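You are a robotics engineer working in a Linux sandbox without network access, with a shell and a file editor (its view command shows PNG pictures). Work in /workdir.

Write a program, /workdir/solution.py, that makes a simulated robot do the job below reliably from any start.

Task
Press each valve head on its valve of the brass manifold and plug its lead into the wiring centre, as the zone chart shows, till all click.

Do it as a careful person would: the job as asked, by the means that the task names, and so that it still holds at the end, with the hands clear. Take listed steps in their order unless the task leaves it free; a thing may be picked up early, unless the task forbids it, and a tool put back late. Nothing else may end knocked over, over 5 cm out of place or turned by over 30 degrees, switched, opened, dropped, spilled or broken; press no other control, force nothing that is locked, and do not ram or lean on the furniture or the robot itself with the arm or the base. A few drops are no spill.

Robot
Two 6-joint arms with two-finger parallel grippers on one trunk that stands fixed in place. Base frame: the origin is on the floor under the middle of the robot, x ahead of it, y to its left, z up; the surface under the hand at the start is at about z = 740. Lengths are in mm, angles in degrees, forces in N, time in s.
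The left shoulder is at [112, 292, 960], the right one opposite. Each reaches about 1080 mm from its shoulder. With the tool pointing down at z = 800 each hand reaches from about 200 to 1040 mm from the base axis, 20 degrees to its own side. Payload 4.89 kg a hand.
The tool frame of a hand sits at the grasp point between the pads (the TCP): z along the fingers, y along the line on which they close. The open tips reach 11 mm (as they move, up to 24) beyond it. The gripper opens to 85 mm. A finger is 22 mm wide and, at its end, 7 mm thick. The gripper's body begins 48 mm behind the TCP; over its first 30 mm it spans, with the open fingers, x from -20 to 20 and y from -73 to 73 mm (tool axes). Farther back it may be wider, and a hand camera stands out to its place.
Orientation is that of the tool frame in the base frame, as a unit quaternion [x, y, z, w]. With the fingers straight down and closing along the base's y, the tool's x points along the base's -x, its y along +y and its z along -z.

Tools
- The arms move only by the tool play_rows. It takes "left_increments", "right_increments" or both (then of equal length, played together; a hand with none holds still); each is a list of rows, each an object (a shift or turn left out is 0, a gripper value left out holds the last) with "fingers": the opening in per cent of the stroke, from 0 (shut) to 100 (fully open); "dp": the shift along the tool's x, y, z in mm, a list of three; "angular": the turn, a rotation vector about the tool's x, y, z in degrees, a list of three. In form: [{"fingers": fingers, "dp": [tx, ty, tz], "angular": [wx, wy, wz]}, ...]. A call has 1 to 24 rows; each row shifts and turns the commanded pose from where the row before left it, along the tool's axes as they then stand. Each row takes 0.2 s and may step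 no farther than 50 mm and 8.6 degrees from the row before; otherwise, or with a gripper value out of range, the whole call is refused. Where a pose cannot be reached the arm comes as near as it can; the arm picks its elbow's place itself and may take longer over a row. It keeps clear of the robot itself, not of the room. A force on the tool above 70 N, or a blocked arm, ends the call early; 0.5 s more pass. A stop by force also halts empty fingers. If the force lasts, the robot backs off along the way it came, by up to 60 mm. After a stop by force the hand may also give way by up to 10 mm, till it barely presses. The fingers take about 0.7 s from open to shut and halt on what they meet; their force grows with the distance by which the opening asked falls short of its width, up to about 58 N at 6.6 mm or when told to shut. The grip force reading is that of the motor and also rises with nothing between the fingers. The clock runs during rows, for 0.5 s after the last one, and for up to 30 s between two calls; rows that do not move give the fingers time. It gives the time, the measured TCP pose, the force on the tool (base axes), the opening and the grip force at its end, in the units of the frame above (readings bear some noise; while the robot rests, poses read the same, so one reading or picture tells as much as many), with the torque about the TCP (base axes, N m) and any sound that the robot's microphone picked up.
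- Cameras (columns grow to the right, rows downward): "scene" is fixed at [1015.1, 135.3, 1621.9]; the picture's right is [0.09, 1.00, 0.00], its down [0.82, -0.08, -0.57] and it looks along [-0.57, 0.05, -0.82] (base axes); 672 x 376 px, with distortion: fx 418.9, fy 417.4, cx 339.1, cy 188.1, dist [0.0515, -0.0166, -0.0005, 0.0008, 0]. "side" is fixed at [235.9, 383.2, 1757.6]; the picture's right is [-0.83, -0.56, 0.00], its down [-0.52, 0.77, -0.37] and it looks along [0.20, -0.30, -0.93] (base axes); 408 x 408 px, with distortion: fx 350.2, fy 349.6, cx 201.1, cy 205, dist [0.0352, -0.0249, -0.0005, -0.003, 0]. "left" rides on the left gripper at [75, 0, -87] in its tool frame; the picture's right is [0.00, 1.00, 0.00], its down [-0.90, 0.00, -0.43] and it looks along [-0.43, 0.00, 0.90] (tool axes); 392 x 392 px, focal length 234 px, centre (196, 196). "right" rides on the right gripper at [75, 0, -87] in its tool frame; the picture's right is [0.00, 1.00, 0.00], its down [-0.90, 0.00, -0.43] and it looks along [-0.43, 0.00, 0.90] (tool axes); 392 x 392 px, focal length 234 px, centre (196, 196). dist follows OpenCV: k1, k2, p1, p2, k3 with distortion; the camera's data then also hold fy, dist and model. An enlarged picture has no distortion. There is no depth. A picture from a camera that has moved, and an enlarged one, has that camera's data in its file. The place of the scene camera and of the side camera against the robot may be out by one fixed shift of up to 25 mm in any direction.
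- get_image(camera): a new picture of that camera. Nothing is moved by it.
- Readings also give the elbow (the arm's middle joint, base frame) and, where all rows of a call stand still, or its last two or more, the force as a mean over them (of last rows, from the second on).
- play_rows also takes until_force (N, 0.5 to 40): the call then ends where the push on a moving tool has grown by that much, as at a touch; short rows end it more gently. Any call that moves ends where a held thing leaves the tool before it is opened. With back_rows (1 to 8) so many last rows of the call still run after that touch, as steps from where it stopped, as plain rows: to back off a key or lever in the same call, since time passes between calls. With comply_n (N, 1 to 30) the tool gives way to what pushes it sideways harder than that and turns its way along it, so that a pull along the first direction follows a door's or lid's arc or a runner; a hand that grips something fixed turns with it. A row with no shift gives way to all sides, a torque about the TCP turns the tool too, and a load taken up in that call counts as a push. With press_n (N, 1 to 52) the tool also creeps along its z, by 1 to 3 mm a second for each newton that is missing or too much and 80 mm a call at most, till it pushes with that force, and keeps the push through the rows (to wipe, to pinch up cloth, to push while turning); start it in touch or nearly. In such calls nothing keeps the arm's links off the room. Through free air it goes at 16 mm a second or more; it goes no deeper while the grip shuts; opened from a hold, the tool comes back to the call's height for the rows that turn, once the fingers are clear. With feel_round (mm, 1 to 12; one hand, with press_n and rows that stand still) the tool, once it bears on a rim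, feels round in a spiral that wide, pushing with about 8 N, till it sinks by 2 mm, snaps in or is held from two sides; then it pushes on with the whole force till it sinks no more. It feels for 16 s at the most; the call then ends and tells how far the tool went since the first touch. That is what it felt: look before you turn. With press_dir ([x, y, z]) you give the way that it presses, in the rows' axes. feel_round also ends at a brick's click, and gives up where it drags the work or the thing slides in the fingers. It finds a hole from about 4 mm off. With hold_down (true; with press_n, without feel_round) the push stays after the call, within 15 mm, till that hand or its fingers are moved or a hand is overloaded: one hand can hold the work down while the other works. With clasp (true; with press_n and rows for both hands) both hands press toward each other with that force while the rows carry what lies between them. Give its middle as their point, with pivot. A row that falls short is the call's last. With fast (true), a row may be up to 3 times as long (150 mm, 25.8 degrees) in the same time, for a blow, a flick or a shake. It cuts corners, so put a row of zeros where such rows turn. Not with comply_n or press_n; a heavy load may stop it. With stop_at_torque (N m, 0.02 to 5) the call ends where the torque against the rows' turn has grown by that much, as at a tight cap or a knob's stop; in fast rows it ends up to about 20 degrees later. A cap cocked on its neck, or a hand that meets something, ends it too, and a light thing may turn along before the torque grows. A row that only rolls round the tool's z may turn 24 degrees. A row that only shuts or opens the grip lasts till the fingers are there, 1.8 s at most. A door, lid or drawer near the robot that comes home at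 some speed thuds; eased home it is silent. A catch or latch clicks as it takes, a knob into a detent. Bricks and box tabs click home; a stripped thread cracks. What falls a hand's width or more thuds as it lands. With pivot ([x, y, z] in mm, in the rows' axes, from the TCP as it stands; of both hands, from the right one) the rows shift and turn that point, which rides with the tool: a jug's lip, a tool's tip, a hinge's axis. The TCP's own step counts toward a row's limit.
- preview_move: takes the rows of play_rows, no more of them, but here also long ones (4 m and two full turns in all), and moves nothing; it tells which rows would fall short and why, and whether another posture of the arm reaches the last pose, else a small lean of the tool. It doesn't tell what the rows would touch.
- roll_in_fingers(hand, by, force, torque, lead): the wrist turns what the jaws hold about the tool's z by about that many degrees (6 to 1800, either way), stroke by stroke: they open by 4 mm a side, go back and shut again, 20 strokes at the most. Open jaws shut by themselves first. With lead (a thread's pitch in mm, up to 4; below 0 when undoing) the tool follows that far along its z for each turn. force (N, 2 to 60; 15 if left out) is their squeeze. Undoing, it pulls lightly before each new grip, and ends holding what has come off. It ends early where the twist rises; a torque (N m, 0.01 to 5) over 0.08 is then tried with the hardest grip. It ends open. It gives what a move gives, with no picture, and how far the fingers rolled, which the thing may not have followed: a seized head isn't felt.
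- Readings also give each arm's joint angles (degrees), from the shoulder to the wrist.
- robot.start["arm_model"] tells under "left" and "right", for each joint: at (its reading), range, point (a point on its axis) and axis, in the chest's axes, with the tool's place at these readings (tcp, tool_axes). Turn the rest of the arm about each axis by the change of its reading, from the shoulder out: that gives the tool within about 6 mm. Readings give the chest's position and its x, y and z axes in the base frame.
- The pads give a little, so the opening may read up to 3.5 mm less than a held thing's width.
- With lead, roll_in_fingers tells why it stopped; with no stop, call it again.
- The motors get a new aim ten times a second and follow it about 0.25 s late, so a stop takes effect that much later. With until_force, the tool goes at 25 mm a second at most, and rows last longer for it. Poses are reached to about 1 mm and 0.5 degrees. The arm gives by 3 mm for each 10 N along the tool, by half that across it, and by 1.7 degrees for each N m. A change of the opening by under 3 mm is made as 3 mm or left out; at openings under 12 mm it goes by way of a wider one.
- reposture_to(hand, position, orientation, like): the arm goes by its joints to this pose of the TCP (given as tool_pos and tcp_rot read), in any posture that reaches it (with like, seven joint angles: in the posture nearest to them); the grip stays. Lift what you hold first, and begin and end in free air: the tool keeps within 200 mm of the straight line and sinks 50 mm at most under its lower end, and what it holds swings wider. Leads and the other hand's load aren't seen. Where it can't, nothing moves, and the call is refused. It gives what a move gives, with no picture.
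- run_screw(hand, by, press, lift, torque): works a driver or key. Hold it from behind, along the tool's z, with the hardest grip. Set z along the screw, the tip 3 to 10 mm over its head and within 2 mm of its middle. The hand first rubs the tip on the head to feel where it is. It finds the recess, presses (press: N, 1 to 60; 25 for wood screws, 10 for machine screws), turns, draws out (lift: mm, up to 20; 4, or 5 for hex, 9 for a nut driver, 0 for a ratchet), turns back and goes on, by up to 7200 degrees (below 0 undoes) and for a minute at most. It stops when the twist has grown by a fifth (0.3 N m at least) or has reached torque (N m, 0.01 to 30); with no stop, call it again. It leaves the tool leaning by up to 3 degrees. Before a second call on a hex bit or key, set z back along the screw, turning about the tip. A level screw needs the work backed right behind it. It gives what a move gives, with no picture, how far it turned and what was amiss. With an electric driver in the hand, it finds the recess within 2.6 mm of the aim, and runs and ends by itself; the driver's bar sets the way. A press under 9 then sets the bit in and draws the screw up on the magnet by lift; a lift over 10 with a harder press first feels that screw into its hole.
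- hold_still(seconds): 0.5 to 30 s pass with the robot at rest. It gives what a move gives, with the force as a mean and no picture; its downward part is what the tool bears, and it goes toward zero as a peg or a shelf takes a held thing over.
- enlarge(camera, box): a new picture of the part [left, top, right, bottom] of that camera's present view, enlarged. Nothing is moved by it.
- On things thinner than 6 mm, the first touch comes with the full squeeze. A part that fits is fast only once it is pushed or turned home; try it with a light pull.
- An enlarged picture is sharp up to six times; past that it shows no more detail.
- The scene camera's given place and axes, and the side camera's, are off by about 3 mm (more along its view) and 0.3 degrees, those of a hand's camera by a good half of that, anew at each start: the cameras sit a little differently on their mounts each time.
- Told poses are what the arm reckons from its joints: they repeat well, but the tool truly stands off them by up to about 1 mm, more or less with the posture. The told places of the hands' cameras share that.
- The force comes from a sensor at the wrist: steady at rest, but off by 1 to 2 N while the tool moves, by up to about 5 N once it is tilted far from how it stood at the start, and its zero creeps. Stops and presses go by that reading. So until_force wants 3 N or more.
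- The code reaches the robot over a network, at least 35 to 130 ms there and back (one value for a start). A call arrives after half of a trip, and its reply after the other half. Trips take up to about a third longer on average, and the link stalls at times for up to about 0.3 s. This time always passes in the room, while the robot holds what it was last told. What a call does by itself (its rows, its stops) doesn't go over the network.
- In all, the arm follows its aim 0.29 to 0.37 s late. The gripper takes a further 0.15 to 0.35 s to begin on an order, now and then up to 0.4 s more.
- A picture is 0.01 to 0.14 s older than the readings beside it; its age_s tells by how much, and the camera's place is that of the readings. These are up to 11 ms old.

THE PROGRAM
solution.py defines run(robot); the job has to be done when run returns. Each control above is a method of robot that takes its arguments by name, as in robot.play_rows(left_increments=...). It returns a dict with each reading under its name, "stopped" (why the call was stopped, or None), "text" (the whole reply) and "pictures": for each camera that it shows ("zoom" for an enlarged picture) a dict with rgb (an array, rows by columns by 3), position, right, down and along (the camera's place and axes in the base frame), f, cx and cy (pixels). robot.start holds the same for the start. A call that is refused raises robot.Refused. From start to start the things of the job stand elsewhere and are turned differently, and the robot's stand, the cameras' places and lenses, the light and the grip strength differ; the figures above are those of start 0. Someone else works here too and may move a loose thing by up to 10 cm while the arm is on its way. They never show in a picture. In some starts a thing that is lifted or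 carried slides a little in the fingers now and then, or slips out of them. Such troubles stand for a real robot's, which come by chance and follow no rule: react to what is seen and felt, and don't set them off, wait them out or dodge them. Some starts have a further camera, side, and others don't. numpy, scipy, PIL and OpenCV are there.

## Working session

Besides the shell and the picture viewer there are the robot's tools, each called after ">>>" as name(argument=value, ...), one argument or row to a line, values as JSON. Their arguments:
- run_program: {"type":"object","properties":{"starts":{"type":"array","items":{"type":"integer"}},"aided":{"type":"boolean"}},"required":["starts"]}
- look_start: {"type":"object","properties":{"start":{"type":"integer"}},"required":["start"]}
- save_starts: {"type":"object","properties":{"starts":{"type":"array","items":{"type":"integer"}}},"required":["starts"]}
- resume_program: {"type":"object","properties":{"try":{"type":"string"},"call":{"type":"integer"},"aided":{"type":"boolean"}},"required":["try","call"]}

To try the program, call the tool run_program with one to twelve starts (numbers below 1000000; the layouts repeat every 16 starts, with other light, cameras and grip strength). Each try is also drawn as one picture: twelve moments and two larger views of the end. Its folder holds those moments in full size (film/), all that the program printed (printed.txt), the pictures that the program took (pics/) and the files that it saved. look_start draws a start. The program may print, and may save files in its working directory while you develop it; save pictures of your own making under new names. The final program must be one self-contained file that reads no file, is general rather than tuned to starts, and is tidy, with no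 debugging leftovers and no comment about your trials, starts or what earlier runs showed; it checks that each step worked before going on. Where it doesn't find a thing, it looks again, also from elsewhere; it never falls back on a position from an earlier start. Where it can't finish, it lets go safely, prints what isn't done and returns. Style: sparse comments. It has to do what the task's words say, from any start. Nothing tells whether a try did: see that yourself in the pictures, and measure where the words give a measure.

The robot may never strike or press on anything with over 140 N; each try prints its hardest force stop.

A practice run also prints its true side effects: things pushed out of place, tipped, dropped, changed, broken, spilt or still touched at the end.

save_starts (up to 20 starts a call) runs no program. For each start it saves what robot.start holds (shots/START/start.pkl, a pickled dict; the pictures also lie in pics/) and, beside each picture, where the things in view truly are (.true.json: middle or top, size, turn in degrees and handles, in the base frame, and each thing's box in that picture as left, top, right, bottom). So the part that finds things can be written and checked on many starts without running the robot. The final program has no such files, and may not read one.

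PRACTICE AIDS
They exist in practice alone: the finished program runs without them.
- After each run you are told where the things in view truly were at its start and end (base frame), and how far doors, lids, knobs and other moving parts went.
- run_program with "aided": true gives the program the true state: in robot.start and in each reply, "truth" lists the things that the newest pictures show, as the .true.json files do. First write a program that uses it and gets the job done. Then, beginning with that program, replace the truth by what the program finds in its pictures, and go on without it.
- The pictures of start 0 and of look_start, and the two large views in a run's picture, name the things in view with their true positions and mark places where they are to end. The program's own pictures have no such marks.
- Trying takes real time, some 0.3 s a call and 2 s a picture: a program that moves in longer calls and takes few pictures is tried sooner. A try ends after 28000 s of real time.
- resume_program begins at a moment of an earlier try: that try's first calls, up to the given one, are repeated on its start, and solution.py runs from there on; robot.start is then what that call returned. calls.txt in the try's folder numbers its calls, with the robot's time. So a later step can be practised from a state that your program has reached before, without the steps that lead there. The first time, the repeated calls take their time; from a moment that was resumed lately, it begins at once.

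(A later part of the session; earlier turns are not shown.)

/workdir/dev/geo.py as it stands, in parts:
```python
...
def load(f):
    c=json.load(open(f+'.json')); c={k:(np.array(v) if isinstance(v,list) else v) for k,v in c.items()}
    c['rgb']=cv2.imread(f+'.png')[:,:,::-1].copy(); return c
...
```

```bash
cd /workdir
mkdir -p src; cat > src/a_core.py <<'E'
"""Presses the valve heads onto the manifold and plugs their leads into the wiring centre, as the chart shows."""
import itertools

import cv2
import numpy as np
from scipy.optimize import least_squares, linear_sum_assignment, minimize
from scipy.spatial import cKDTree
from scipy.spatial.transform import Rotation

X, Y, Z = np.eye(3)
TABLE = 740.0
COLOURS = ('green', 'red', 'blue', 'yellow')

HEAD_RADIUS, HEAD_LENGTH, CAP_LENGTH = 21.3, 52.0, 15.0
PLUG_WIDTH, PLUG_LENGTH, PIN_LENGTH = 16.0, 28.0, 10.0
VALVE_RADIUS, VALVE_PITCH, VALVE_TOP, VALVE_SEAT = 15.0, 62.5, TABLE + 97, TABLE + 90
SOCKET_PITCH, SOCKET_HEIGHT, BOX_TOP, BOARD_TOP = 50.0, TABLE + 45, TABLE + 80, TABLE + 15

STROKE = 85.0
CAMERA_PLACE = np.array([75.0, 0.0, -87.0])
CAMERA_AXES = np.array([[0.0, -0.9026, -0.4305], [1.0, 0.0, 0.0], [0.0, -0.4305, 0.9026]])
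TRAVEL_HEIGHT = TABLE + 195


class Setback(Exception):
    """A step did not work and has to be planned afresh."""


# ---------------------------------------------------------------- geometry

def unit(v):
    v = np.asarray(v, float)
    return v / np.linalg.norm(v, axis=-1, keepdims=True)


def cross(a, b):
    return np.array([a[1] * b[2] - a[2] * b[1], a[2] * b[0] - a[0] * b[2], a[0] * b[1] - a[1] * b[0]])


def frame(z, x):
    z = unit(z)
    x = unit(x - z * (x @ z))
    return np.column_stack([x, cross(z, x), z])


def turn(axis, degrees):
    return Rotation.from_rotvec(unit(axis) * degrees, degrees=True).as_matrix()


def heading(degrees):
    return np.array([np.cos(np.radians(degrees)), np.sin(np.radians(degrees)), 0.0])


def bearing(v):
    return np.degrees(np.arctan2(v[1], v[0]))


def wrap(degrees):
    return (degrees + 180.0) % 360.0 - 180.0


def angle_about(axis, a, b):
    return np.degrees(np.arctan2(axis @ cross(a, b), a @ b))


def angle_between(R0, R1):
    return np.degrees(np.arccos(np.clip((np.trace(R0.T @ R1) - 1) / 2, -1, 1)))


def at_height(p, z):
    return np.array([p[0], p[1], z])


def camera_pose(place, target, yaw=0.0):
    """The tool pose that puts the hand camera at place, looking at target, with the fingers toward yaw."""
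    along = unit(np.asarray(target, float) - place)
    right = unit(cross(heading(yaw) + Z * (along @ heading(yaw)), along))
    R = np.column_stack([right, cross(along, right), along]) @ CAMERA_AXES.T
    R = frame(R[:, 2], R[:, 0])
    return place - R @ CAMERA_PLACE, R


# ---------------------------------------------------------------- arms

class Chain:
    """Closed-form inverse kinematics of an arm, in the posture that it starts in."""

    def __init__(self, model, chest, axes):
        used = [i for i, axis in enumerate(model['axis']) if np.any(axis)]
        points = chest + np.array(model['point'])[used] @ axes
        spins = np.array(model['axis'])[used] @ axes
        tcp, R = chest + model['tcp'] @ axes, (model['tool_axes'] @ axes).T
        side, offsets = spins[1], (points - points[0]) @ spins[1]
        flat = points - np.outer(offsets, side)
        self.base = flat[1]
        self.upper, self.fore = np.linalg.norm(flat[2] - flat[1]), np.linalg.norm(flat[3] - flat[2])
        self.fore_offset, self.wrist_offset = offsets[3], (tcp - points[0]) @ side
        self.hand = (tcp - points[4]) @ R[:, 2]
        self.wrist = np.linalg.norm(tcp - self.hand * R[:, 2] - points[4])
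        self.limits = np.array(model['range'])[used]
        angles, spin_axes, _ = self._solve(tcp, R)
        self.signs = np.sign(np.sum(spins * spin_axes, axis=1))
        self.zero = np.array(model['at'])[used] - self.signs * angles

    def _solve(self, p, R):
        z = R[:, 2]
        centre = p - self.hand * z
        reach = np.hypot(*(centre - self.base)[:2])
        if reach < abs(self.wrist_offset) + 40:
            return None
        swing = bearing(centre - self.base) - np.degrees(np.arcsin(self.wrist_offset / reach))
        ahead, side = heading(swing), heading(swing + 90)
        link = unit(cross(z, side))
        knuckle = centre - self.wrist * link
        out, up = (knuckle - self.base) @ ahead, knuckle[2] - self.base[2]
        span = np.hypot(out, up)
        cosine = (span ** 2 + self.upper ** 2 - self.fore ** 2) / (2 * span * self.upper)
        if abs(cosine) >= 1:
            return None
        rise = np.arctan2(up, out) + np.arccos(cosine)
        upper = ahead * np.cos(rise) + Z * np.sin(rise)
        fore = unit(ahead * out + Z * up - self.upper * upper)
        angles = np.array([swing, angle_about(side, Z, upper), angle_about(side, upper, fore),
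                           angle_about(side, fore, link), angle_about(link, side, z), angle_about(z, link, R[:, 0])])
        elbow = self.base + self.upper * upper + self.fore_offset * side
        return angles, np.array([Z, side, side, side, link, z]), (elbow, elbow + self.fore * fore, knuckle, centre)

    def joints(self, p, R):
        """Joint angles and the places of elbow and wrist joints, or None out of reach."""
        solved = self._solve(p, R)
        if solved is None:
            return None
        middle = self.limits.mean(axis=1)
        return middle + wrap(self.zero + self.signs * solved[0] - middle), solved[2]

    def slack(self, q):
        """Degrees left to the nearest joint stop, straight elbow or straight wrist."""
        return min((q - self.limits[:, 0]).min(), (self.limits[:, 1] - q).min(), q[2] - 18, 70 - abs(q[4] - 90))

    def route(self, start, goal, step=45.0, swing=7.5):
        """Poses along a straight line, with the wrist rolling the way that its stops allow."""
        (p0, R0), (p1, R1) = start, goal
        ends = [self.joints(*start), self.joints(*goal)]
        if ends[0] is None or ends[1] is None:
            return None
        roll0, roll1 = ends[0][0][5], ends[1][0][5]
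        count = max(1, int(np.ceil(max(np.linalg.norm(p1 - p0) / step, angle_between(R0, R1) / swing))))
        while True:
            poses = [start]
            for share in np.arange(1, count) / count:
                p = p0 + share * (p1 - p0)
                R = frame(R0[:, 2] + share * (R1[:, 2] - R0[:, 2]), poses[-1][1][:, 0])
                solved = self.joints(p, R)
                if solved is None:
                    return None
                poses.append((p, R @ turn(Z, self.signs[5] * (roll0 + share * (roll1 - roll0) - solved[0][5]))))
            poses.append(goal)
            widest = max(angle_between(a[1], b[1]) for a, b in zip(poses, poses[1:]))
            if widest <= swing + 0.5:
                return poses[1:]
            if count > 150:
                return None
            count = int(count * min(widest / swing, 3)) + 1


class Arm:
    def __init__(self, link, side):
        self.link, self.side = link, side
        start = link.robot.start
        self.chain = Chain(start['arm_model'][side], np.array(start['chest position']), np.array(start['chest axes']))
        self.aim = self.pose
        self.camera_fix = np.zeros(6)
        self.white = np.ones(3)

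    def read(self, name):
        return np.array(self.link.state[f'{self.side}_{name}'], float)

    @property
    def pose(self):
        return self.read('tool_pos'), Rotation.from_quat(self.read('tcp_rot')).as_matrix()

    @property
    def width(self):
        return float(self.read('gripper_width'))

    @property
    def force(self):
        return self.read('contact_force')

    def play(self, rows, **options):
        return self.link.play(**{self.side + '_increments': rows}, **options)

    def follow(self, poses, opening=None, loaded=False, **options):
        """Runs through the poses; returns why the arm was stopped, or None."""
        for first in range(0, len(poses), 24):
            rows = []
            for p, R in poses[first:first + 24]:
                p0, R0 = self.aim
                rows.append({'dp': (R0.T @ (p - p0)).tolist(),
                             'angular': Rotation.from_matrix(R0.T @ R).as_rotvec(degrees=True).tolist()})
                self.aim = p, R
            if opening is not None:
                rows[0]['fingers'] = 100 * min(opening / STROKE, 1.0)
            stopped = self.play(rows, **options)['stopped']
            if stopped:
                self.aim = self.pose
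                return stopped
        if not loaded:
            # Rows add to the robot's own aim, which is not reported, so the copy here is drawn toward the reading.
            (p0, R0), (p1, R1) = self.aim, self.pose
            share = 0.35 if np.linalg.norm(p1 - p0) < 2 and angle_between(R0, R1) < 1 else 1.0
            drift = Rotation.from_matrix(R0.T @ R1).as_rotvec()
            self.aim = p0 + share * (p1 - p0), R0 @ Rotation.from_rotvec(share * drift).as_matrix()
        return None

    def move(self, *goals, step=45.0, swing=7.5, **options):
        poses = [self.aim]
        for goal in goals:
            leg = self.chain.route(poses[-1], goal, step, swing)
            if leg is None:
                raise Setback('a pose is out of reach')
            poses += leg
        return self.follow(poses[1:], **options)

    def shift(self, offset, **options):
        return self.move((self.aim[0] + offset, self.aim[1]), **options)

    def reach(self, *goals, **options):
        """A move through free air that has to arrive."""
        for _ in range(3):
            if self.move(*goals, **options):
                raise Setback('the arm was stopped on its way')
            p, R = self.pose
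            miss = np.linalg.norm(p - goals[-1][0])
            if miss < 2 and angle_between(R, goals[-1][1]) < 1.2:
                return
            if miss > 25:
                break
            goals = goals[-1:]
        raise Setback('the arm fell short')

    def travel(self, p, R, **options):
        """Goes to a pose by way of a height that clears all that is on the bench."""
        p0, R0 = self.aim
        goals = [(at_height(p0, TRAVEL_HEIGHT), R0)] if p0[2] < TRAVEL_HEIGHT - 1 else []
        goals += [(at_height(p, TRAVEL_HEIGHT), R)] if p[2] < TRAVEL_HEIGHT - 1 else []
        self.reach(*goals, (p, R), **options)

    def grip(self, opening):
        self.play([{'fingers': 100 * min(opening / STROKE, 1.0)}])

    def look(self, target=None, span=None):
        """A picture from the hand camera: the whole view, or span mm of it about the target."""
        robot = self.link.robot
        if target is None:
            return View(robot.get_image(camera=self.side)['pictures'][self.side], self)
        p, R = self.pose
        x, y, depth = (R @ CAMERA_AXES).T @ (target - p - R @ CAMERA_PLACE)
        half = float(np.clip(117 * span / depth, 33, 196))
        u, v = np.clip(196 + 234 * np.array([x, y]) / depth, half, 392 - half)
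        box = [int(round(edge)) for edge in (u - half, v - half, u + half, v + half)]
        return View(robot.enlarge(camera=self.side, box=box)['pictures']['zoom'], self)


class Link:
    """The robot with its latest readings and the sounds heard so far."""

    def __init__(self, robot):
        self.robot, self.state, self.sounds = robot, robot.start, []

    def play(self, **arguments):
        self.state = self.robot.play_rows(**arguments)
        if self.state.get('heard'):
            self.sounds.append(str(self.state['heard']))
        return self.state

E
cat > dev/e6.py <<'E'
import pickle
class View:
    all=[]
    def __init__(s,pic,arm):
        View.all.append(dict(pic=pic,side=arm.side,pose=arm.pose,width=arm.width,tag=TAG[0],q=arm.read('joint angles'),qm=arm.chain.joints(*arm.pose)[0]))
TAG=['']
def run(robot):
    link=Link(robot); A={s:Arm(link,s) for s in('left','right')}
    truth={t['name']:t for t in robot.start['truth']}
    park={s:(np.array([330,g*620,1080.]),frame(-Z,-X)) for s,g in(('left',1),('right',-1))}
    A['right'].travel(*park['right'])
    for s,g in(('left',1),('right',-1)):
        a=A[s]
        TAG[0]='over'
        for y in (g*300,g*20):
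            c=np.array([560,y,1200.]); a.travel(*camera_pose(c,c-Z)); a.look()
        TAG[0]='cal'
        for yaw in (0,-85,85):
            c=np.array([450,g*130,TABLE]); a.travel(*camera_pose(c-heading(yaw)*120+Z*290,c+heading(yaw)*40,yaw)); a.look()
        if s=='left':
            TAG[0]='chart'
            a.travel(*camera_pose(np.array([400,50,1130.]),[860,50,1020])); a.look()
        for t in robot.get_image(camera='scene')['truth']: truth[t['name']]=t
        for n,t in truth.items():
            if ('head' in n and s=='left') or ('plug' in n and s=='right'):
                c=np.array(t['centre']); TAG[0]=n
                for off in ([0,0,270],[-110,-g*70,250]):
                    try: a.travel(*camera_pose(c+off,c)); a.look(c,150)
                    except Setback as e: print(n,e)
        a.travel(*park[s])
    pickle.dump((View.all,truth,robot.get_image(camera='scene')['truth']),open('views.pkl','wb'))
E
cat src/a_core.py dev/e6.py > solution.py; python3 - <<'E'
import sys,pickle; sys.path.insert(0,'/workdir')
exec(open('/workdir/src/a_core.py').read())
class R: start=pickle.load(open('/workdir/shots/0/start.pkl','rb'))
l=Link(R); a=Arm(l,'left'); b=Arm(l,'right')
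np.set_printoptions(precision=1,suppress=True)
print(a.chain.joints(np.array([623.7,343.2,884.4]),frame(-Z,np.array([-1,1,0.])))[0],'[-5.8, 19.3, 107.3, 126.2, 90.2, -50.4]')
t=np.radians(30); ax=np.array([0.017,-1,0]); Rr=frame(-Z*np.cos(t)-ax*np.sin(t),ax)
print(a.chain.joints(np.array([392.3, 185.6, 766.3]),Rr)[0],'[30.8, 24.9, 125.3, 133.3, 115.2, 125.5]')
print(b.chain.joints(np.array([580.3, -175.0, 803.0]),Rotation.from_quat([0.001, 0.996, 0.0, 0.092]).as_matrix())[0],'[12.7, 26.6, 117.5, 154.4, 92.3, 12.6]')
import time;t=time.time(); r=a.chain.route(a.aim,(np.array([392.3, 185.6, 766.3]),Rr)); print(len(r),time.time()-t)
print(camera_pose(np.array([560,0,1200.]),[560,0,0])); print(camera_pose(np.array([400,50,1130.]),[860,50,1020]))
E
```

```text
[ -5.9  19.1 107.7 126.8  90.  -50.9] [-5.8, 19.3, 107.3, 126.2, 90.2, -50.4]
[ 30.8  24.9 125.3 133.3 115.2 125.6] [30.8, 24.9, 125.3, 133.3, 115.2, 125.5]
[ 12.8  26.5 117.5 154.3  92.3  12.7] [12.7, 26.6, 117.5, 154.4, 92.3, 12.6]
15 0.003914833068847656
(array([ 590.2,    0. , 1089.2]), array([[-0.9,  0. , -0.4],
       [ 0. ,  1. ,  0. ],
       [ 0.4,  0. , -0.9]]))
(array([ 514.8,   50. , 1133.6]), array([[-0.6,  0. ,  0.8],
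       [ 0. ,  1. ,  0. ],
       [-0.8,  0. , -0.6]]))
```

>>> run_program(
  starts=[16,17,18,19,20,21,22,23,24,25,26,27],
  aided=true,
)

```text
start 16: the program ran to its end; ended at 84 s after 59 calls; force stops 0; side effects: none; picture: runs/007_start16/film.png
truly, at the start (base frame, mm): green valve lead middle [416.0, 373.0, 745.0]; green valve head middle [392.0, 198.0, 761.0], turned 1.0 degrees; green zone plug middle [349.0, 294.0, 748.0], turned 159.0 degrees; red valve lead middle [454.0, -135.0, 744.0]; red valve head middle [532.0, -9.0, 761.0], turned 158.0 degrees; red zone plug middle [487.0, 7.0, 748.0], turned -2.0 degrees; blue valve lead middle [298.0, -46.0, 727.0]; blue valve head middle [409.0, 109.0, 762.0], turned -21.0 degrees; blue zone plug middle [374.0, 18.0, 748.0], turned -28.0 degrees; yellow valve lead middle [434.0, 231.0, 745.0]; yellow valve head middle [315.0, 101.0, 762.0], turned 114.0 degrees; yellow zone plug middle [517.0, 166.0, 748.0], turned 175.0 degrees; zone chart middle [855.0, 201.0, 876.0], turned -84.0 degrees
truly, at the end (base frame, mm): green valve lead middle [416.0, 373.0, 745.0]; green valve head middle [392.0, 198.0, 761.0], turned 1.0 degrees; green zone plug middle [349.0, 294.0, 748.0], turned 159.0 degrees; red valve lead middle [454.0, -135.0, 744.0]; red valve head middle [532.0, -9.0, 761.0], turned 158.0 degrees; red zone plug middle [487.0, 7.0, 748.0], turned -2.0 degrees; blue valve lead middle [298.0, -46.0, 727.0]; blue valve head middle [409.0, 109.0, 762.0], turned -21.0 degrees; blue zone plug middle [374.0, 18.0, 748.0], turned -28.0 degrees; yellow valve lead middle [434.0, 231.0, 745.0]; yellow valve head middle [315.0, 101.0, 762.0], turned 114.0 degrees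; yellow zone plug middle [517.0, 166.0, 748.0], turned 175.0 degrees
green zone plug the arm fell short

start 17: the program ran to its end; ended at 82 s after 56 calls; force stops 0; side effects: none; picture: runs/007_start17/film.png
truly, at the start (base frame, mm): green valve lead middle [612.0, 32.0, 753.0]; green valve head middle [674.0, -91.0, 761.0], turned -166.0 degrees; green zone plug middle [513.0, 106.0, 748.0], turned 180.0 degrees; red valve lead middle [511.0, -119.0, 744.0]; red valve head middle [446.0, 53.0, 761.0], turned 176.0 degrees; red zone plug middle [545.0, -64.0, 748.0], turned -11.0 degrees; blue valve lead middle [477.0, -260.0, 744.0]; blue valve head middle [425.0, -75.0, 761.0], turned -85.0 degrees; blue zone plug middle [499.0, -114.0, 748.0], turned -6.0 degrees; yellow valve lead middle [628.0, 304.0, 743.0]; yellow valve head middle [572.0, 138.0, 766.0], turned 170.0 degrees; yellow zone plug middle [624.0, 138.0, 748.0], turned 170.0 degrees; zone chart middle [926.0, -59.0, 876.0], turned -91.0 degrees
truly, at the end (base frame, mm): green valve lead middle [612.0, 32.0, 753.0]; green valve head middle [674.0, -91.0, 761.0], turned -166.0 degrees; green zone plug middle [513.0, 106.0, 748.0], turned 180.0 degrees; red valve lead middle [511.0, -119.0, 744.0]; red valve head middle [446.0, 53.0, 761.0], turned 176.0 degrees; red zone plug middle [545.0, -64.0, 748.0], turned -11.0 degrees; blue valve lead middle [477.0, -260.0, 744.0]; blue valve head middle [425.0, -75.0, 761.0], turned -85.0 degrees; blue zone plug middle [499.0, -114.0, 748.0], turned -6.0 degrees; yellow valve lead middle [628.0, 304.0, 743.0]; yellow valve head middle [572.0, 138.0, 766.0], turned 170.0 degrees; yellow zone plug middle [624.0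, 138.0, 748.0], turned 170.0 degrees
green valve head a pose is out of reach
yellow zone plug a pose is out of reach

start 18: the program ran to its end; ended at 89 s after 60 calls; force stops 0; side effects: none; picture: runs/007_start18/film.png
truly, at the start (base frame, mm): green valve lead middle [382.0, 115.0, 752.0]; green valve head middle [464.0, 34.0, 761.0], turned -88.0 degrees; green zone plug middle [458.0, 135.0, 748.0], turned 180.0 degrees; red valve lead middle [533.0, -258.0, 745.0]; red valve head middle [602.0, -151.0, 761.0], turned 12.0 degrees; red zone plug middle [552.0, -76.0, 748.0], turned 8.0 degrees; blue valve lead middle [498.0, -131.0, 746.0]; blue valve head middle [560.0, 8.0, 761.0], turned -40.0 degrees; blue zone plug middle [467.0, -58.0, 748.0], turned -5.0 degrees; yellow valve lead middle [499.0, 212.0, 745.0]; yellow valve head middle [386.0, 49.0, 761.0], turned -15.0 degrees; yellow zone plug middle [583.0, 121.0, 748.0], turned 174.0 degrees; zone chart middle [905.0, 17.0, 876.0], turned -96.0 degrees
truly, at the end (base frame, mm): green valve lead middle [382.0, 115.0, 752.0]; green valve head middle [464.0, 34.0, 761.0], turned -88.0 degrees; green zone plug middle [458.0, 135.0, 748.0], turned 180.0 degrees; red valve lead middle [533.0, -258.0, 745.0]; red valve head middle [602.0, -151.0, 761.0], turned 12.0 degrees; red zone plug middle [552.0, -76.0, 748.0], turned 8.0 degrees; blue valve lead middle [498.0, -131.0, 746.0]; blue valve head middle [560.0, 8.0, 761.0], turned -40.0 degrees; blue zone plug middle [467.0, -58.0, 748.0], turned -5.0 degrees; yellow valve lead middle [499.0, 212.0, 745.0]; yellow valve head middle [386.0, 49.0, 761.0], turned -15.0 degrees; yellow zone plug middle [583.0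, 121.0, 748.0], turned 174.0 degrees

start 19: the program ran to its end; ended at 87 s after 61 calls; force stops 0; side effects: none; picture: runs/007_start19/film.png
truly, at the start (base frame, mm): green valve lead middle [451.0, 16.0, 760.0]; green valve head middle [494.0, -131.0, 766.0], turned 124.0 degrees; green zone plug middle [458.0, 84.0, 748.0], turned 180.0 degrees; red valve lead middle [569.0, -172.0, 747.0]; red valve head middle [604.0, -62.0, 761.0], turned -169.0 degrees; red zone plug middle [559.0, -79.0, 748.0], turned -8.0 degrees; blue valve lead middle [425.0, -213.0, 744.0]; blue valve head middle [346.0, -60.0, 761.0], turned -29.0 degrees; blue zone plug middle [440.0, -88.0, 748.0], turned -1.0 degrees; yellow valve lead middle [509.0, 227.0, 749.0]; yellow valve head middle [390.0, 66.0, 761.0], turned -166.0 degrees; yellow zone plug middle [566.0, 88.0, 748.0], turned 172.0 degrees; zone chart middle [926.0, 136.0, 876.0], turned -82.0 degrees
truly, at the end (base frame, mm): green valve lead middle [451.0, 16.0, 760.0]; green valve head middle [494.0, -131.0, 766.0], turned 124.0 degrees; green zone plug middle [458.0, 84.0, 748.0], turned 180.0 degrees; red valve lead middle [569.0, -172.0, 747.0]; red valve head middle [604.0, -62.0, 761.0], turned -169.0 degrees; red zone plug middle [559.0, -79.0, 748.0], turned -8.0 degrees; blue valve lead middle [425.0, -213.0, 744.0]; blue valve head middle [346.0, -60.0, 761.0], turned -29.0 degrees; blue zone plug middle [440.0, -88.0, 748.0], turned -1.0 degrees; yellow valve lead middle [509.0, 227.0, 749.0]; yellow valve head middle [390.0, 66.0, 761.0], turned -166.0 degrees; yellow zone plug middle [566.0, 88.0, 748.0], turned 172.0 degrees

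start 20: the program ran to its end; ended at 85 s after 60 calls; force stops 0; side effects: none; picture: runs/007_start20/film.png
truly, at the start (base frame, mm): green valve lead middle [495.0, 274.0, 743.0]; green valve head middle [380.0, 142.0, 766.0], turned 147.0 degrees; green zone plug middle [428.0, 122.0, 748.0], turned 147.0 degrees; red valve lead middle [449.0, -174.0, 744.0]; red valve head middle [573.0, -92.0, 761.0], turned 92.0 degrees; red zone plug middle [510.0, -134.0, 748.0], turned 0.0 degrees; blue valve lead middle [307.0, -97.0, 727.0]; blue valve head middle [422.0, -74.0, 761.0], turned -103.0 degrees; blue zone plug middle [389.0, -142.0, 748.0], turned -17.0 degrees; yellow valve lead middle [559.0, 130.0, 770.0]; yellow valve head middle [496.0, -21.0, 762.0], turned 4.0 degrees; yellow zone plug middle [505.0, 64.0, 748.0], turned -177.0 degrees; zone chart middle [809.0, -104.0, 876.0], turned -98.0 degrees
truly, at the end (base frame, mm): green valve lead middle [495.0, 274.0, 743.0]; green valve head middle [380.0, 142.0, 766.0], turned 147.0 degrees; green zone plug middle [428.0, 122.0, 748.0], turned 147.0 degrees; red valve lead middle [449.0, -174.0, 744.0]; red valve head middle [573.0, -92.0, 761.0], turned 92.0 degrees; red zone plug middle [510.0, -134.0, 748.0], turned 0.0 degrees; blue valve lead middle [307.0, -97.0, 727.0]; blue valve head middle [422.0, -74.0, 761.0], turned -103.0 degrees; blue zone plug middle [389.0, -142.0, 748.0], turned -17.0 degrees; yellow valve lead middle [559.0, 130.0, 770.0]; yellow valve head middle [496.0, -21.0, 762.0], turned 4.0 degrees; yellow zone plug middle [505.0, 64.0, 748.0], turned -177.0 degrees

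start 21: the program ran to its end; ended at 87 s after 60 calls; force stops 0; side effects: none; picture: runs/007_start21/film.png
truly, at the start (base frame, mm): green valve lead middle [395.0, 187.0, 748.0]; green valve head middle [418.0, 14.0, 761.0], turned -163.0 degrees; green zone plug middle [429.0, 94.0, 748.0], turned -176.0 degrees; red valve lead middle [435.0, -158.0, 745.0]; red valve head middle [503.0, -51.0, 761.0], turned 96.0 degrees; red zone plug middle [523.0, -128.0, 748.0], turned 20.0 degrees; blue valve lead middle [361.0, -231.0, 744.0]; blue valve head middle [328.0, -55.0, 761.0], turned -119.0 degrees; blue zone plug middle [425.0, -72.0, 748.0], turned -19.0 degrees; yellow valve lead middle [441.0, 221.0, 745.0]; yellow valve head middle [316.0, 67.0, 761.0], turned 75.0 degrees; yellow zone plug middle [519.0, 56.0, 748.0], turned 160.0 degrees; zone chart middle [835.0, -35.0, 876.0], turned -84.0 degrees
truly, at the end (base frame, mm): green valve lead middle [395.0, 187.0, 748.0]; green valve head middle [418.0, 14.0, 761.0], turned -163.0 degrees; green zone plug middle [429.0, 94.0, 748.0], turned -176.0 degrees; red valve lead middle [435.0, -158.0, 745.0]; red valve head middle [503.0, -51.0, 761.0], turned 96.0 degrees; red zone plug middle [523.0, -128.0, 748.0], turned 20.0 degrees; blue valve lead middle [361.0, -231.0, 744.0]; blue valve head middle [328.0, -55.0, 761.0], turned -119.0 degrees; blue zone plug middle [425.0, -72.0, 748.0], turned -19.0 degrees; yellow valve lead middle [441.0, 221.0, 745.0]; yellow valve head middle [316.0, 67.0, 761.0], turned 75.0 degrees; yellow zone plug middle [519.0, 56.0, 748.0], turned 160.0 degrees

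start 22: the program ran to its end; ended at 84 s after 60 calls; force stops 0; side effects: none; picture: runs/007_start22/film.png
truly, at the start (base frame, mm): green valve lead middle [394.0, 168.0, 746.0]; green valve head middle [344.0, 11.0, 761.0], turned -13.0 degrees; green zone plug middle [421.0, 63.0, 748.0], turned 173.0 degrees; red valve lead middle [474.0, -195.0, 744.0]; red valve head middle [424.0, -24.0, 761.0], turned -179.0 degrees; red zone plug middle [500.0, -128.0, 748.0], turned -7.0 degrees; blue valve lead middle [381.0, -274.0, 744.0]; blue valve head middle [364.0, -90.0, 761.0], turned -87.0 degrees; blue zone plug middle [418.0, -128.0, 748.0], turned -14.0 degrees; yellow valve lead middle [498.0, 185.0, 745.0]; yellow valve head middle [494.0, 1.0, 762.0], turned 9.0 degrees; yellow zone plug middle [493.0, 90.0, 748.0], turned -177.0 degrees; zone chart middle [866.0, -30.0, 876.0], turned -91.0 degrees
truly, at the end (base frame, mm): green valve lead middle [394.0, 168.0, 746.0]; green valve head middle [344.0, 11.0, 761.0], turned -13.0 degrees; green zone plug middle [421.0, 63.0, 748.0], turned 173.0 degrees; red valve lead middle [474.0, -195.0, 744.0]; red valve head middle [424.0, -24.0, 761.0], turned -179.0 degrees; red zone plug middle [500.0, -128.0, 748.0], turned -7.0 degrees; blue valve lead middle [381.0, -274.0, 744.0]; blue valve head middle [364.0, -90.0, 761.0], turned -87.0 degrees; blue zone plug middle [418.0, -128.0, 748.0], turned -14.0 degrees; yellow valve lead middle [498.0, 185.0, 745.0]; yellow valve head middle [494.0, 1.0, 762.0], turned 9.0 degrees; yellow zone plug middle [493.0, 90.0, 748.0], turned -177.0 degrees

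start 23: the program ran to its end; ended at 86 s after 62 calls; force stops 0; side effects: none; picture: runs/007_start23/film.png
truly, at the start (base frame, mm): green valve lead middle [456.0, 159.0, 746.0]; green valve head middle [314.0, 43.0, 761.0], turned -2.0 degrees; green zone plug middle [406.0, 27.0, 748.0], turned -180.0 degrees; red valve lead middle [500.0, -334.0, 744.0]; red valve head middle [534.0, -145.0, 761.0], turned -108.0 degrees; red zone plug middle [550.0, -206.0, 748.0], turned -7.0 degrees; blue valve lead middle [305.0, -233.0, 722.0]; blue valve head middle [424.0, -104.0, 761.0], turned 153.0 degrees; blue zone plug middle [408.0, -195.0, 748.0], turned -5.0 degrees; yellow valve lead middle [406.0, 180.0, 743.0]; yellow valve head middle [472.0, 18.0, 766.0], turned -149.0 degrees; yellow zone plug middle [512.0, 52.0, 748.0], turned -149.0 degrees; zone chart middle [855.0, -61.0, 876.0], turned -102.0 degrees
truly, at the end (base frame, mm): green valve lead middle [456.0, 159.0, 746.0]; green valve head middle [314.0, 43.0, 761.0], turned -2.0 degrees; green zone plug middle [406.0, 27.0, 748.0], turned -180.0 degrees; red valve lead middle [500.0, -334.0, 744.0]; red valve head middle [534.0, -145.0, 761.0], turned -108.0 degrees; red zone plug middle [550.0, -206.0, 748.0], turned -7.0 degrees; blue valve lead middle [305.0, -233.0, 722.0]; blue valve head middle [424.0, -104.0, 761.0], turned 153.0 degrees; blue zone plug middle [408.0, -195.0, 748.0], turned -5.0 degrees; yellow valve lead middle [406.0, 180.0, 743.0]; yellow valve head middle [472.0, 18.0, 766.0], turned -149.0 degrees; yellow zone plug middle [512.0, 52.0, 748.0], turned -149.0 degrees

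start 24: the program ran to its end; ended at 86 s after 62 calls; force stops 0; side effects: none; picture: runs/007_start24/film.png
truly, at the start (base frame, mm): green valve lead middle [442.0, 55.0, 747.0]; green valve head middle [562.0, -112.0, 761.0], turned -137.0 degrees; green zone plug middle [408.0, 134.0, 748.0], turned 180.0 degrees; red valve lead middle [475.0, -96.0, 744.0]; red valve head middle [564.0, 6.0, 761.0], turned 100.0 degrees; red zone plug middle [510.0, -34.0, 748.0], turned 0.0 degrees; blue valve lead middle [295.0, -54.0, 709.0]; blue valve head middle [390.0, 44.0, 761.0], turned -77.0 degrees; blue zone plug middle [402.0, -126.0, 748.0], turned -25.0 degrees; yellow valve lead middle [483.0, 333.0, 745.0]; yellow valve head middle [320.0, 227.0, 762.0], turned 29.0 degrees; yellow zone plug middle [508.0, 147.0, 748.0], turned 174.0 degrees; zone chart middle [844.0, 117.0, 876.0], turned -79.0 degrees
truly, at the end (base frame, mm): green valve lead middle [442.0, 55.0, 747.0]; green valve head middle [562.0, -112.0, 761.0], turned -137.0 degrees; green zone plug middle [408.0, 134.0, 748.0], turned 180.0 degrees; red valve lead middle [475.0, -96.0, 744.0]; red valve head middle [564.0, 6.0, 761.0], turned 100.0 degrees; red zone plug middle [510.0, -34.0, 748.0], turned 0.0 degrees; blue valve lead middle [295.0, -54.0, 709.0]; blue valve head middle [390.0, 44.0, 761.0], turned -77.0 degrees; blue zone plug middle [402.0, -126.0, 748.0], turned -25.0 degrees; yellow valve lead middle [483.0, 333.0, 745.0]; yellow valve head middle [320.0, 227.0, 762.0], turned 29.0 degrees; yellow zone plug middle [508.0, 147.0, 748.0], turned 174.0 degrees

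start 25: the program ran to its end; ended at 87 s after 60 calls; force stops 0; side effects: none; picture: runs/007_start25/film.png
truly, at the start (base frame, mm): green valve lead middle [388.0, 351.0, 744.0]; green valve head middle [317.0, 198.0, 761.0], turned -4.0 degrees; green zone plug middle [396.0, 218.0, 748.0], turned 179.0 degrees; red valve lead middle [354.0, -37.0, 742.0]; red valve head middle [395.0, 50.0, 761.0], turned 99.0 degrees; red zone plug middle [510.0, -34.0, 748.0], turned 0.0 degrees; blue valve lead middle [334.0, -122.0, 740.0]; blue valve head middle [456.0, 14.0, 761.0], turned 165.0 degrees; blue zone plug middle [408.0, -34.0, 748.0], turned 0.0 degrees; yellow valve lead middle [491.0, 294.0, 743.0]; yellow valve head middle [447.0, 134.0, 766.0], turned 159.0 degrees; yellow zone plug middle [499.0, 124.0, 748.0], turned 159.0 degrees; zone chart middle [808.0, -36.0, 876.0], turned -94.0 degrees
truly, at the end (base frame, mm): green valve lead middle [388.0, 351.0, 744.0]; green valve head middle [317.0, 198.0, 761.0], turned -4.0 degrees; green zone plug middle [396.0, 218.0, 748.0], turned 179.0 degrees; red valve lead middle [354.0, -37.0, 742.0]; red valve head middle [395.0, 50.0, 761.0], turned 99.0 degrees; red zone plug middle [510.0, -34.0, 748.0], turned 0.0 degrees; blue valve lead middle [334.0, -122.0, 740.0]; blue valve head middle [456.0, 14.0, 761.0], turned 165.0 degrees; blue zone plug middle [408.0, -34.0, 748.0], turned 0.0 degrees; yellow valve lead middle [491.0, 294.0, 743.0]; yellow valve head middle [447.0, 134.0, 766.0], turned 159.0 degrees; yellow zone plug middle [499.0, 124.0, 748.0], turned 159.0 degrees

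start 26: the program ran to its end; ended at 89 s after 60 calls; force stops 0; side effects: none; picture: runs/007_start26/film.png
truly, at the start (base frame, mm): green valve lead middle [266.0, 173.0, 744.0]; green valve head middle [339.0, 26.0, 761.0], turned 12.0 degrees; green zone plug middle [327.0, 126.0, 748.0], turned 169.0 degrees; red valve lead middle [383.0, -245.0, 744.0]; red valve head middle [472.0, -129.0, 761.0], turned 171.0 degrees; red zone plug middle [410.0, -84.0, 748.0], turned 0.0 degrees; blue valve lead middle [358.0, -125.0, 751.0]; blue valve head middle [237.0, -66.0, 761.0], turned 59.0 degrees; blue zone plug middle [317.0, -111.0, 748.0], turned -2.0 degrees; yellow valve lead middle [331.0, 212.0, 747.0]; yellow valve head middle [248.0, 56.0, 762.0], turned 173.0 degrees; yellow zone plug middle [394.0, 162.0, 748.0], turned -162.0 degrees; zone chart middle [691.0, 0.0, 876.0], turned -91.0 degrees
truly, at the end (base frame, mm): green valve lead middle [266.0, 173.0, 744.0]; green valve head middle [339.0, 26.0, 761.0], turned 12.0 degrees; green zone plug middle [327.0, 126.0, 748.0], turned 169.0 degrees; red valve lead middle [383.0, -245.0, 744.0]; red valve head middle [472.0, -129.0, 761.0], turned 171.0 degrees; red zone plug middle [410.0, -84.0, 748.0], turned 0.0 degrees; blue valve lead middle [358.0, -125.0, 751.0]; blue valve head middle [237.0, -66.0, 761.0], turned 59.0 degrees; blue zone plug middle [317.0, -111.0, 748.0], turned -2.0 degrees; yellow valve lead middle [331.0, 212.0, 747.0]; yellow valve head middle [248.0, 56.0, 762.0], turned 173.0 degrees; yellow zone plug middle [394.0, 162.0, 748.0], turned -162.0 degrees

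start 27: the program ran to its end; ended at 85 s after 61 calls; force stops 0; side effects: none; picture: runs/007_start27/film.png
truly, at the start (base frame, mm): green valve lead middle [455.0, 118.0, 745.0]; green valve head middle [373.0, 2.0, 761.0], turned 109.0 degrees; green zone plug middle [414.0, 79.0, 748.0], turned -169.0 degrees; red valve lead middle [484.0, -303.0, 746.0]; red valve head middle [573.0, -150.0, 761.0], turned 167.0 degrees; red zone plug middle [510.0, -184.0, 748.0], turned 0.0 degrees; blue valve lead middle [417.0, -237.0, 745.0]; blue valve head middle [407.0, -83.0, 762.0], turned -50.0 degrees; blue zone plug middle [357.0, -100.0, 748.0], turned -1.0 degrees; yellow valve lead middle [562.0, 83.0, 757.0]; yellow valve head middle [490.0, -6.0, 761.0], turned -94.0 degrees; yellow zone plug middle [502.0, 60.0, 748.0], turned 170.0 degrees; zone chart middle [854.0, 25.0, 876.0], turned -104.0 degrees
truly, at the end (base frame, mm): green valve lead middle [455.0, 118.0, 745.0]; green valve head middle [373.0, 2.0, 761.0], turned 109.0 degrees; green zone plug middle [414.0, 79.0, 748.0], turned -169.0 degrees; red valve lead middle [484.0, -303.0, 746.0]; red valve head middle [573.0, -150.0, 761.0], turned 167.0 degrees; red zone plug middle [510.0, -184.0, 748.0], turned 0.0 degrees; blue valve lead middle [417.0, -237.0, 745.0]; blue valve head middle [407.0, -83.0, 762.0], turned -50.0 degrees; blue zone plug middle [357.0, -100.0, 748.0], turned -1.0 degrees; yellow valve lead middle [562.0, 83.0, 757.0]; yellow valve head middle [490.0, -6.0, 761.0], turned -94.0 degrees; yellow zone plug middle [502.0, 60.0, 748.0], turned 170.0 degrees
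```

```bash
cd /workdir
cat > tmp/v.py <<'E'
import pickle,numpy as np,cv2
rows=[]
for s in (17,20,27,26):
    V,T,_=pickle.load(open(f'runs/007_start{s}/views.pkl','rb'))
    rows.append(np.hstack([v['pic']['rgb'][::-1,::-1,::-1] for v in V if v['tag'] in('over',)][:2]+[v['pic']['rgb'][::-1,::-1,::-1] for v in V if v['tag'] in('over',)][2:3]+[v['pic']['rgb'][::-1,::-1,::-1] for v in V if v['tag'] in('chart',)]))
cv2.imwrite('tmp/a.png',np.vstack(rows))
print(max(np.abs(v['q'][[0,1,3,4,5,6]]-v['qm']).max() for v in V))
E
python3 tmp/v.py
```

```text
0.16656914147145585
```

View /workdir/tmp/a.png

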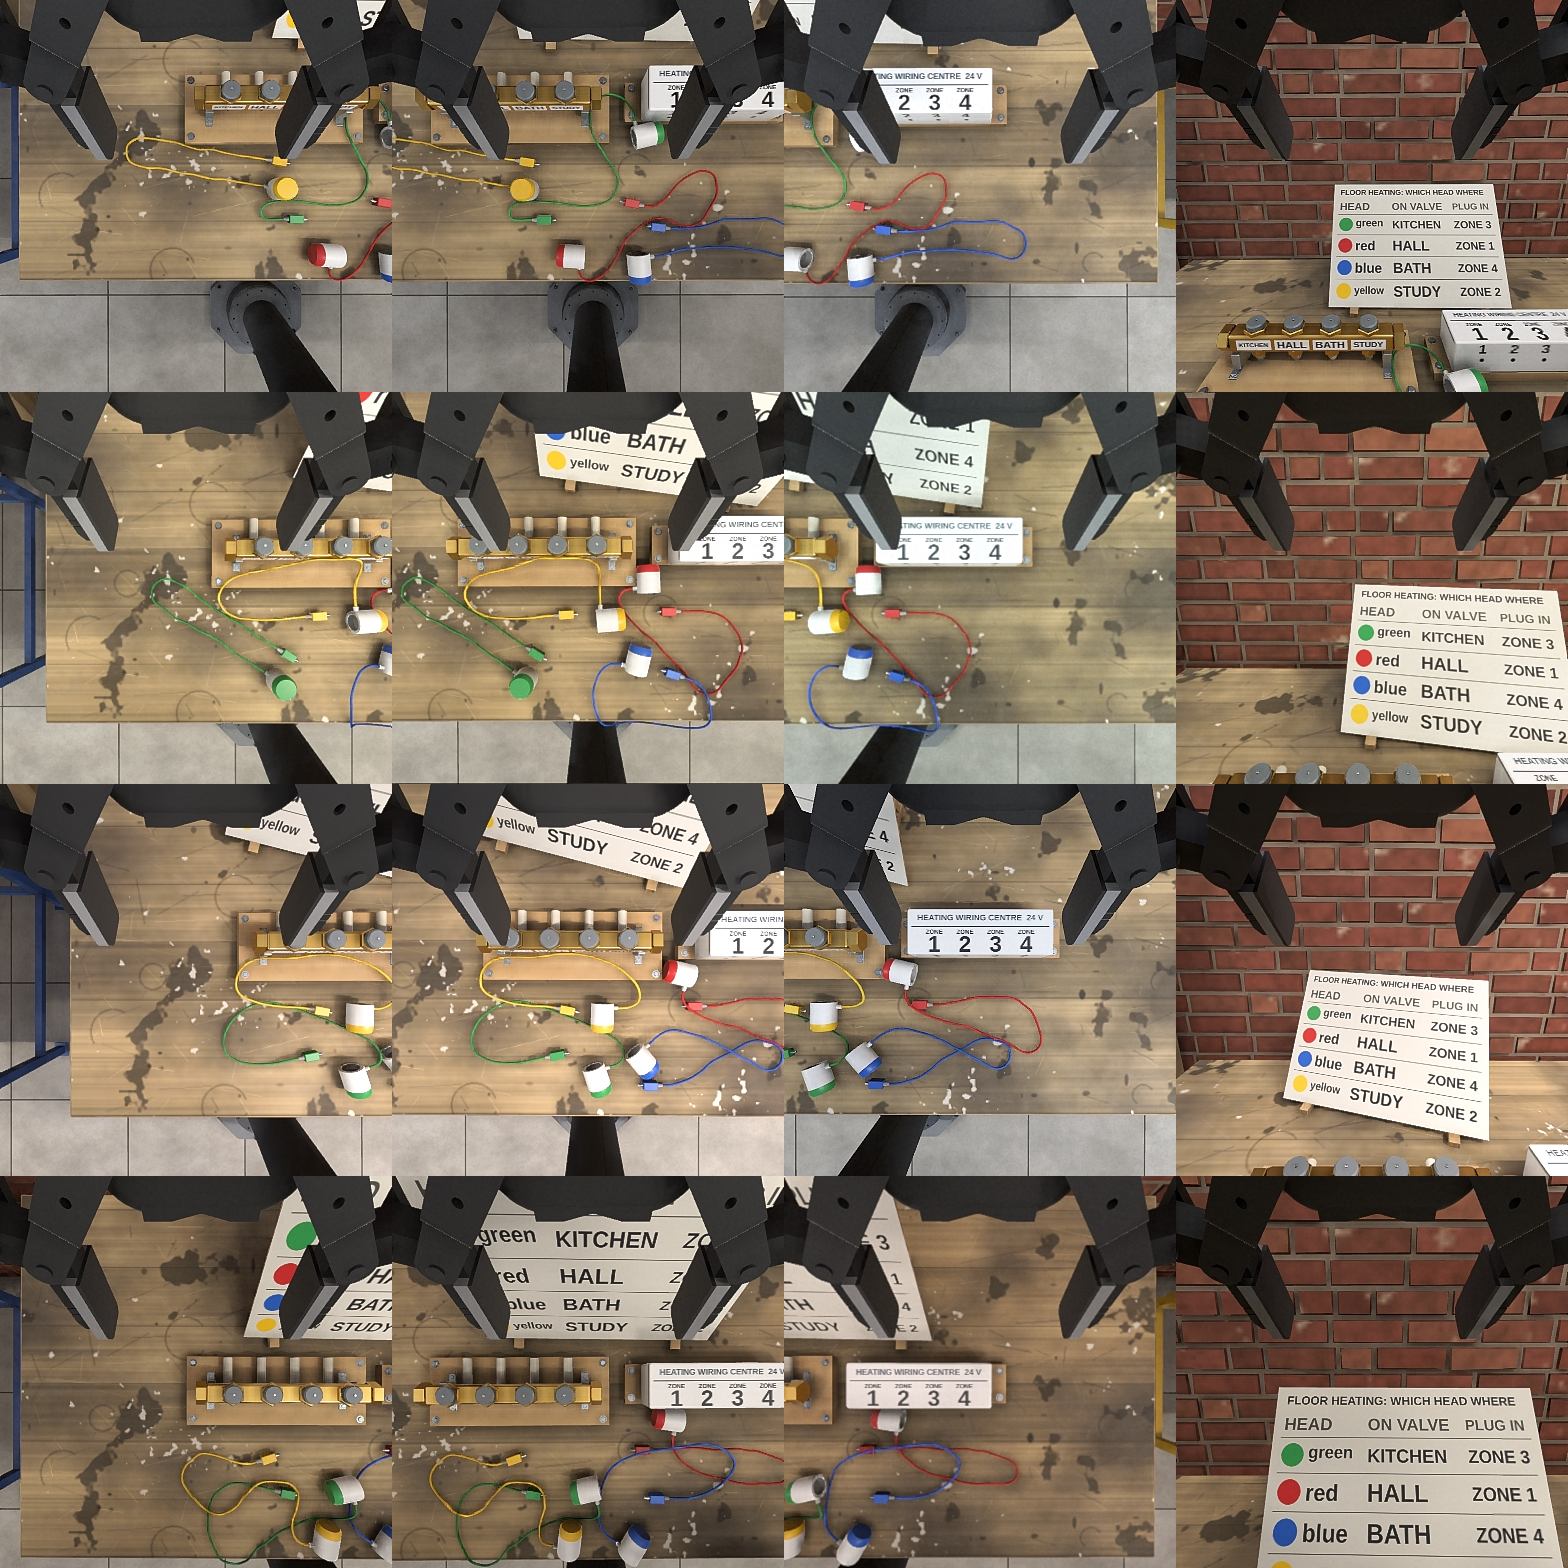

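```bash
cd /workdir; cat > tmp/v.py <<'E'
import pickle,numpy as np,cv2
rows=[]
for s in range(16,28):
    V,T,_=pickle.load(open(f'runs/007_start{s}/views.pkl','rb'))
    r=[v for v in V if v['tag'] in('yellow valve head','red valve head','green valve head')][:6]
    r=[r[i] for i in(0,3,-1)]+[v for v in V if v['tag'] in('yellow zone plug','blue zone plug')][-3:]
    rows.append(np.hstack([cv2.resize(v['pic']['rgb'][::-1,::-1,::-1][46:346,46:346],(150,150),interpolation=cv2.INTER_AREA) for v in r]))
    out=[]
    for v in V:
        if 'plug' in v['tag']:
            im=v['pic']['rgb']; c=np.median(im[188:204,188:204].reshape(-1,3),0).astype('u1'); 
            h=cv2.cvtColor(c[None,None].astype('f4')/255,cv2.COLOR_RGB2HSV)[0,0]
            out.append(f"{v['tag'][0]}:{h[0]:.0f}/{h[1]:.2f}/{h[2]:.2f}")
    c=np.median(im.reshape(-1,3),0); h=cv2.cvtColor(c[None,None].astype('f4')/255,cv2.COLOR_RGB2HSV)[0,0]
    print(s,*out,f"T:{h[0]:.0f}/{h[1]:.2f}/{h[2]:.2f}")
cv2.imwrite('tmp/a.png',np.hstack([np.vstack(rows[:6]),np.vstack(rows[6:])]))
E
python3 tmp/v.py
```

```text
16 g:130/0.48/0.70 r:1/0.64/0.79 r:1/0.71/0.80 b:221/0.59/0.88 b:220/0.66/0.86 y:44/0.70/0.94 y:44/0.79/0.92 T:37/0.39/0.66
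17 g:136/0.53/0.55 g:136/0.56/0.60 r:359/0.62/0.72 r:360/0.68/0.72 b:222/0.63/0.76 b:222/0.68/0.73 y:45/0.76/0.80 T:40/0.42/0.54
18 g:127/0.50/0.55 g:128/0.55/0.51 r:3/0.67/0.83 r:2/0.73/0.76 b:222/0.57/0.61 b:220/0.65/0.68 y:43/0.75/0.87 y:43/0.82/0.86 T:35/0.44/0.60
19 g:135/0.53/0.60 g:135/0.56/0.55 r:0/0.61/0.82 r:0/0.67/0.73 b:221/0.63/0.75 b:221/0.67/0.69 y:46/0.71/0.87 y:46/0.76/0.79 T:40/0.34/0.55
20 g:135/0.52/0.59 g:134/0.55/0.60 r:0/0.61/0.78 r:1/0.67/0.80 b:220/0.62/0.85 b:220/0.68/0.87 y:48/0.69/0.96 y:48/0.75/0.84 T:45/0.34/0.55
21 g:123/0.46/0.48 g:125/0.51/0.49 r:2/0.68/0.74 r:2/0.74/0.67 b:223/0.56/0.60 b:223/0.62/0.56 y:40/0.76/0.85 y:40/0.81/0.79 T:31/0.47/0.51
22 g:137/0.52/0.45 g:137/0.59/0.49 r:359/0.62/0.73 r:360/0.69/0.77 b:222/0.63/0.70 b:222/0.70/0.77 y:45/0.70/0.77 y:45/0.75/0.81 T:43/0.34/0.47
23 g:135/0.53/0.51 g:135/0.58/0.52 r:0/0.62/0.65 r:1/0.69/0.62 b:222/0.63/0.63 b:221/0.70/0.64 y:45/0.71/0.73 y:45/0.77/0.65 T:42/0.40/0.43
24 g:143/0.56/0.59 g:141/0.61/0.55 r:356/0.60/0.63 r:357/0.67/0.70 b:222/0.67/0.85 b:222/0.74/0.81 y:48/0.66/0.85 y:49/0.74/0.76 T:44/0.25/0.53
25 g:138/0.58/0.57 g:137/0.62/0.50 r:0/0.59/0.72 r:0/0.68/0.67 b:220/0.66/0.74 b:220/0.73/0.73 y:51/0.70/0.85 y:51/0.78/0.75 T:49/0.33/0.47
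26 g:129/0.50/0.49 g:128/0.51/0.49 r:336/0.43/0.36 r:236/0.53/0.44 b:224/0.59/0.64 b:223/0.64/0.67 y:41/0.76/0.85 y:42/0.78/0.83 T:36/0.42/0.49
27 g:137/0.54/0.62 g:136/0.58/0.60 r:359/0.62/0.75 r:360/0.70/0.71 b:223/0.64/0.84 b:222/0.71/0.83 y:45/0.71/0.84 y:46/0.78/0.80 T:38/0.34/0.51
```

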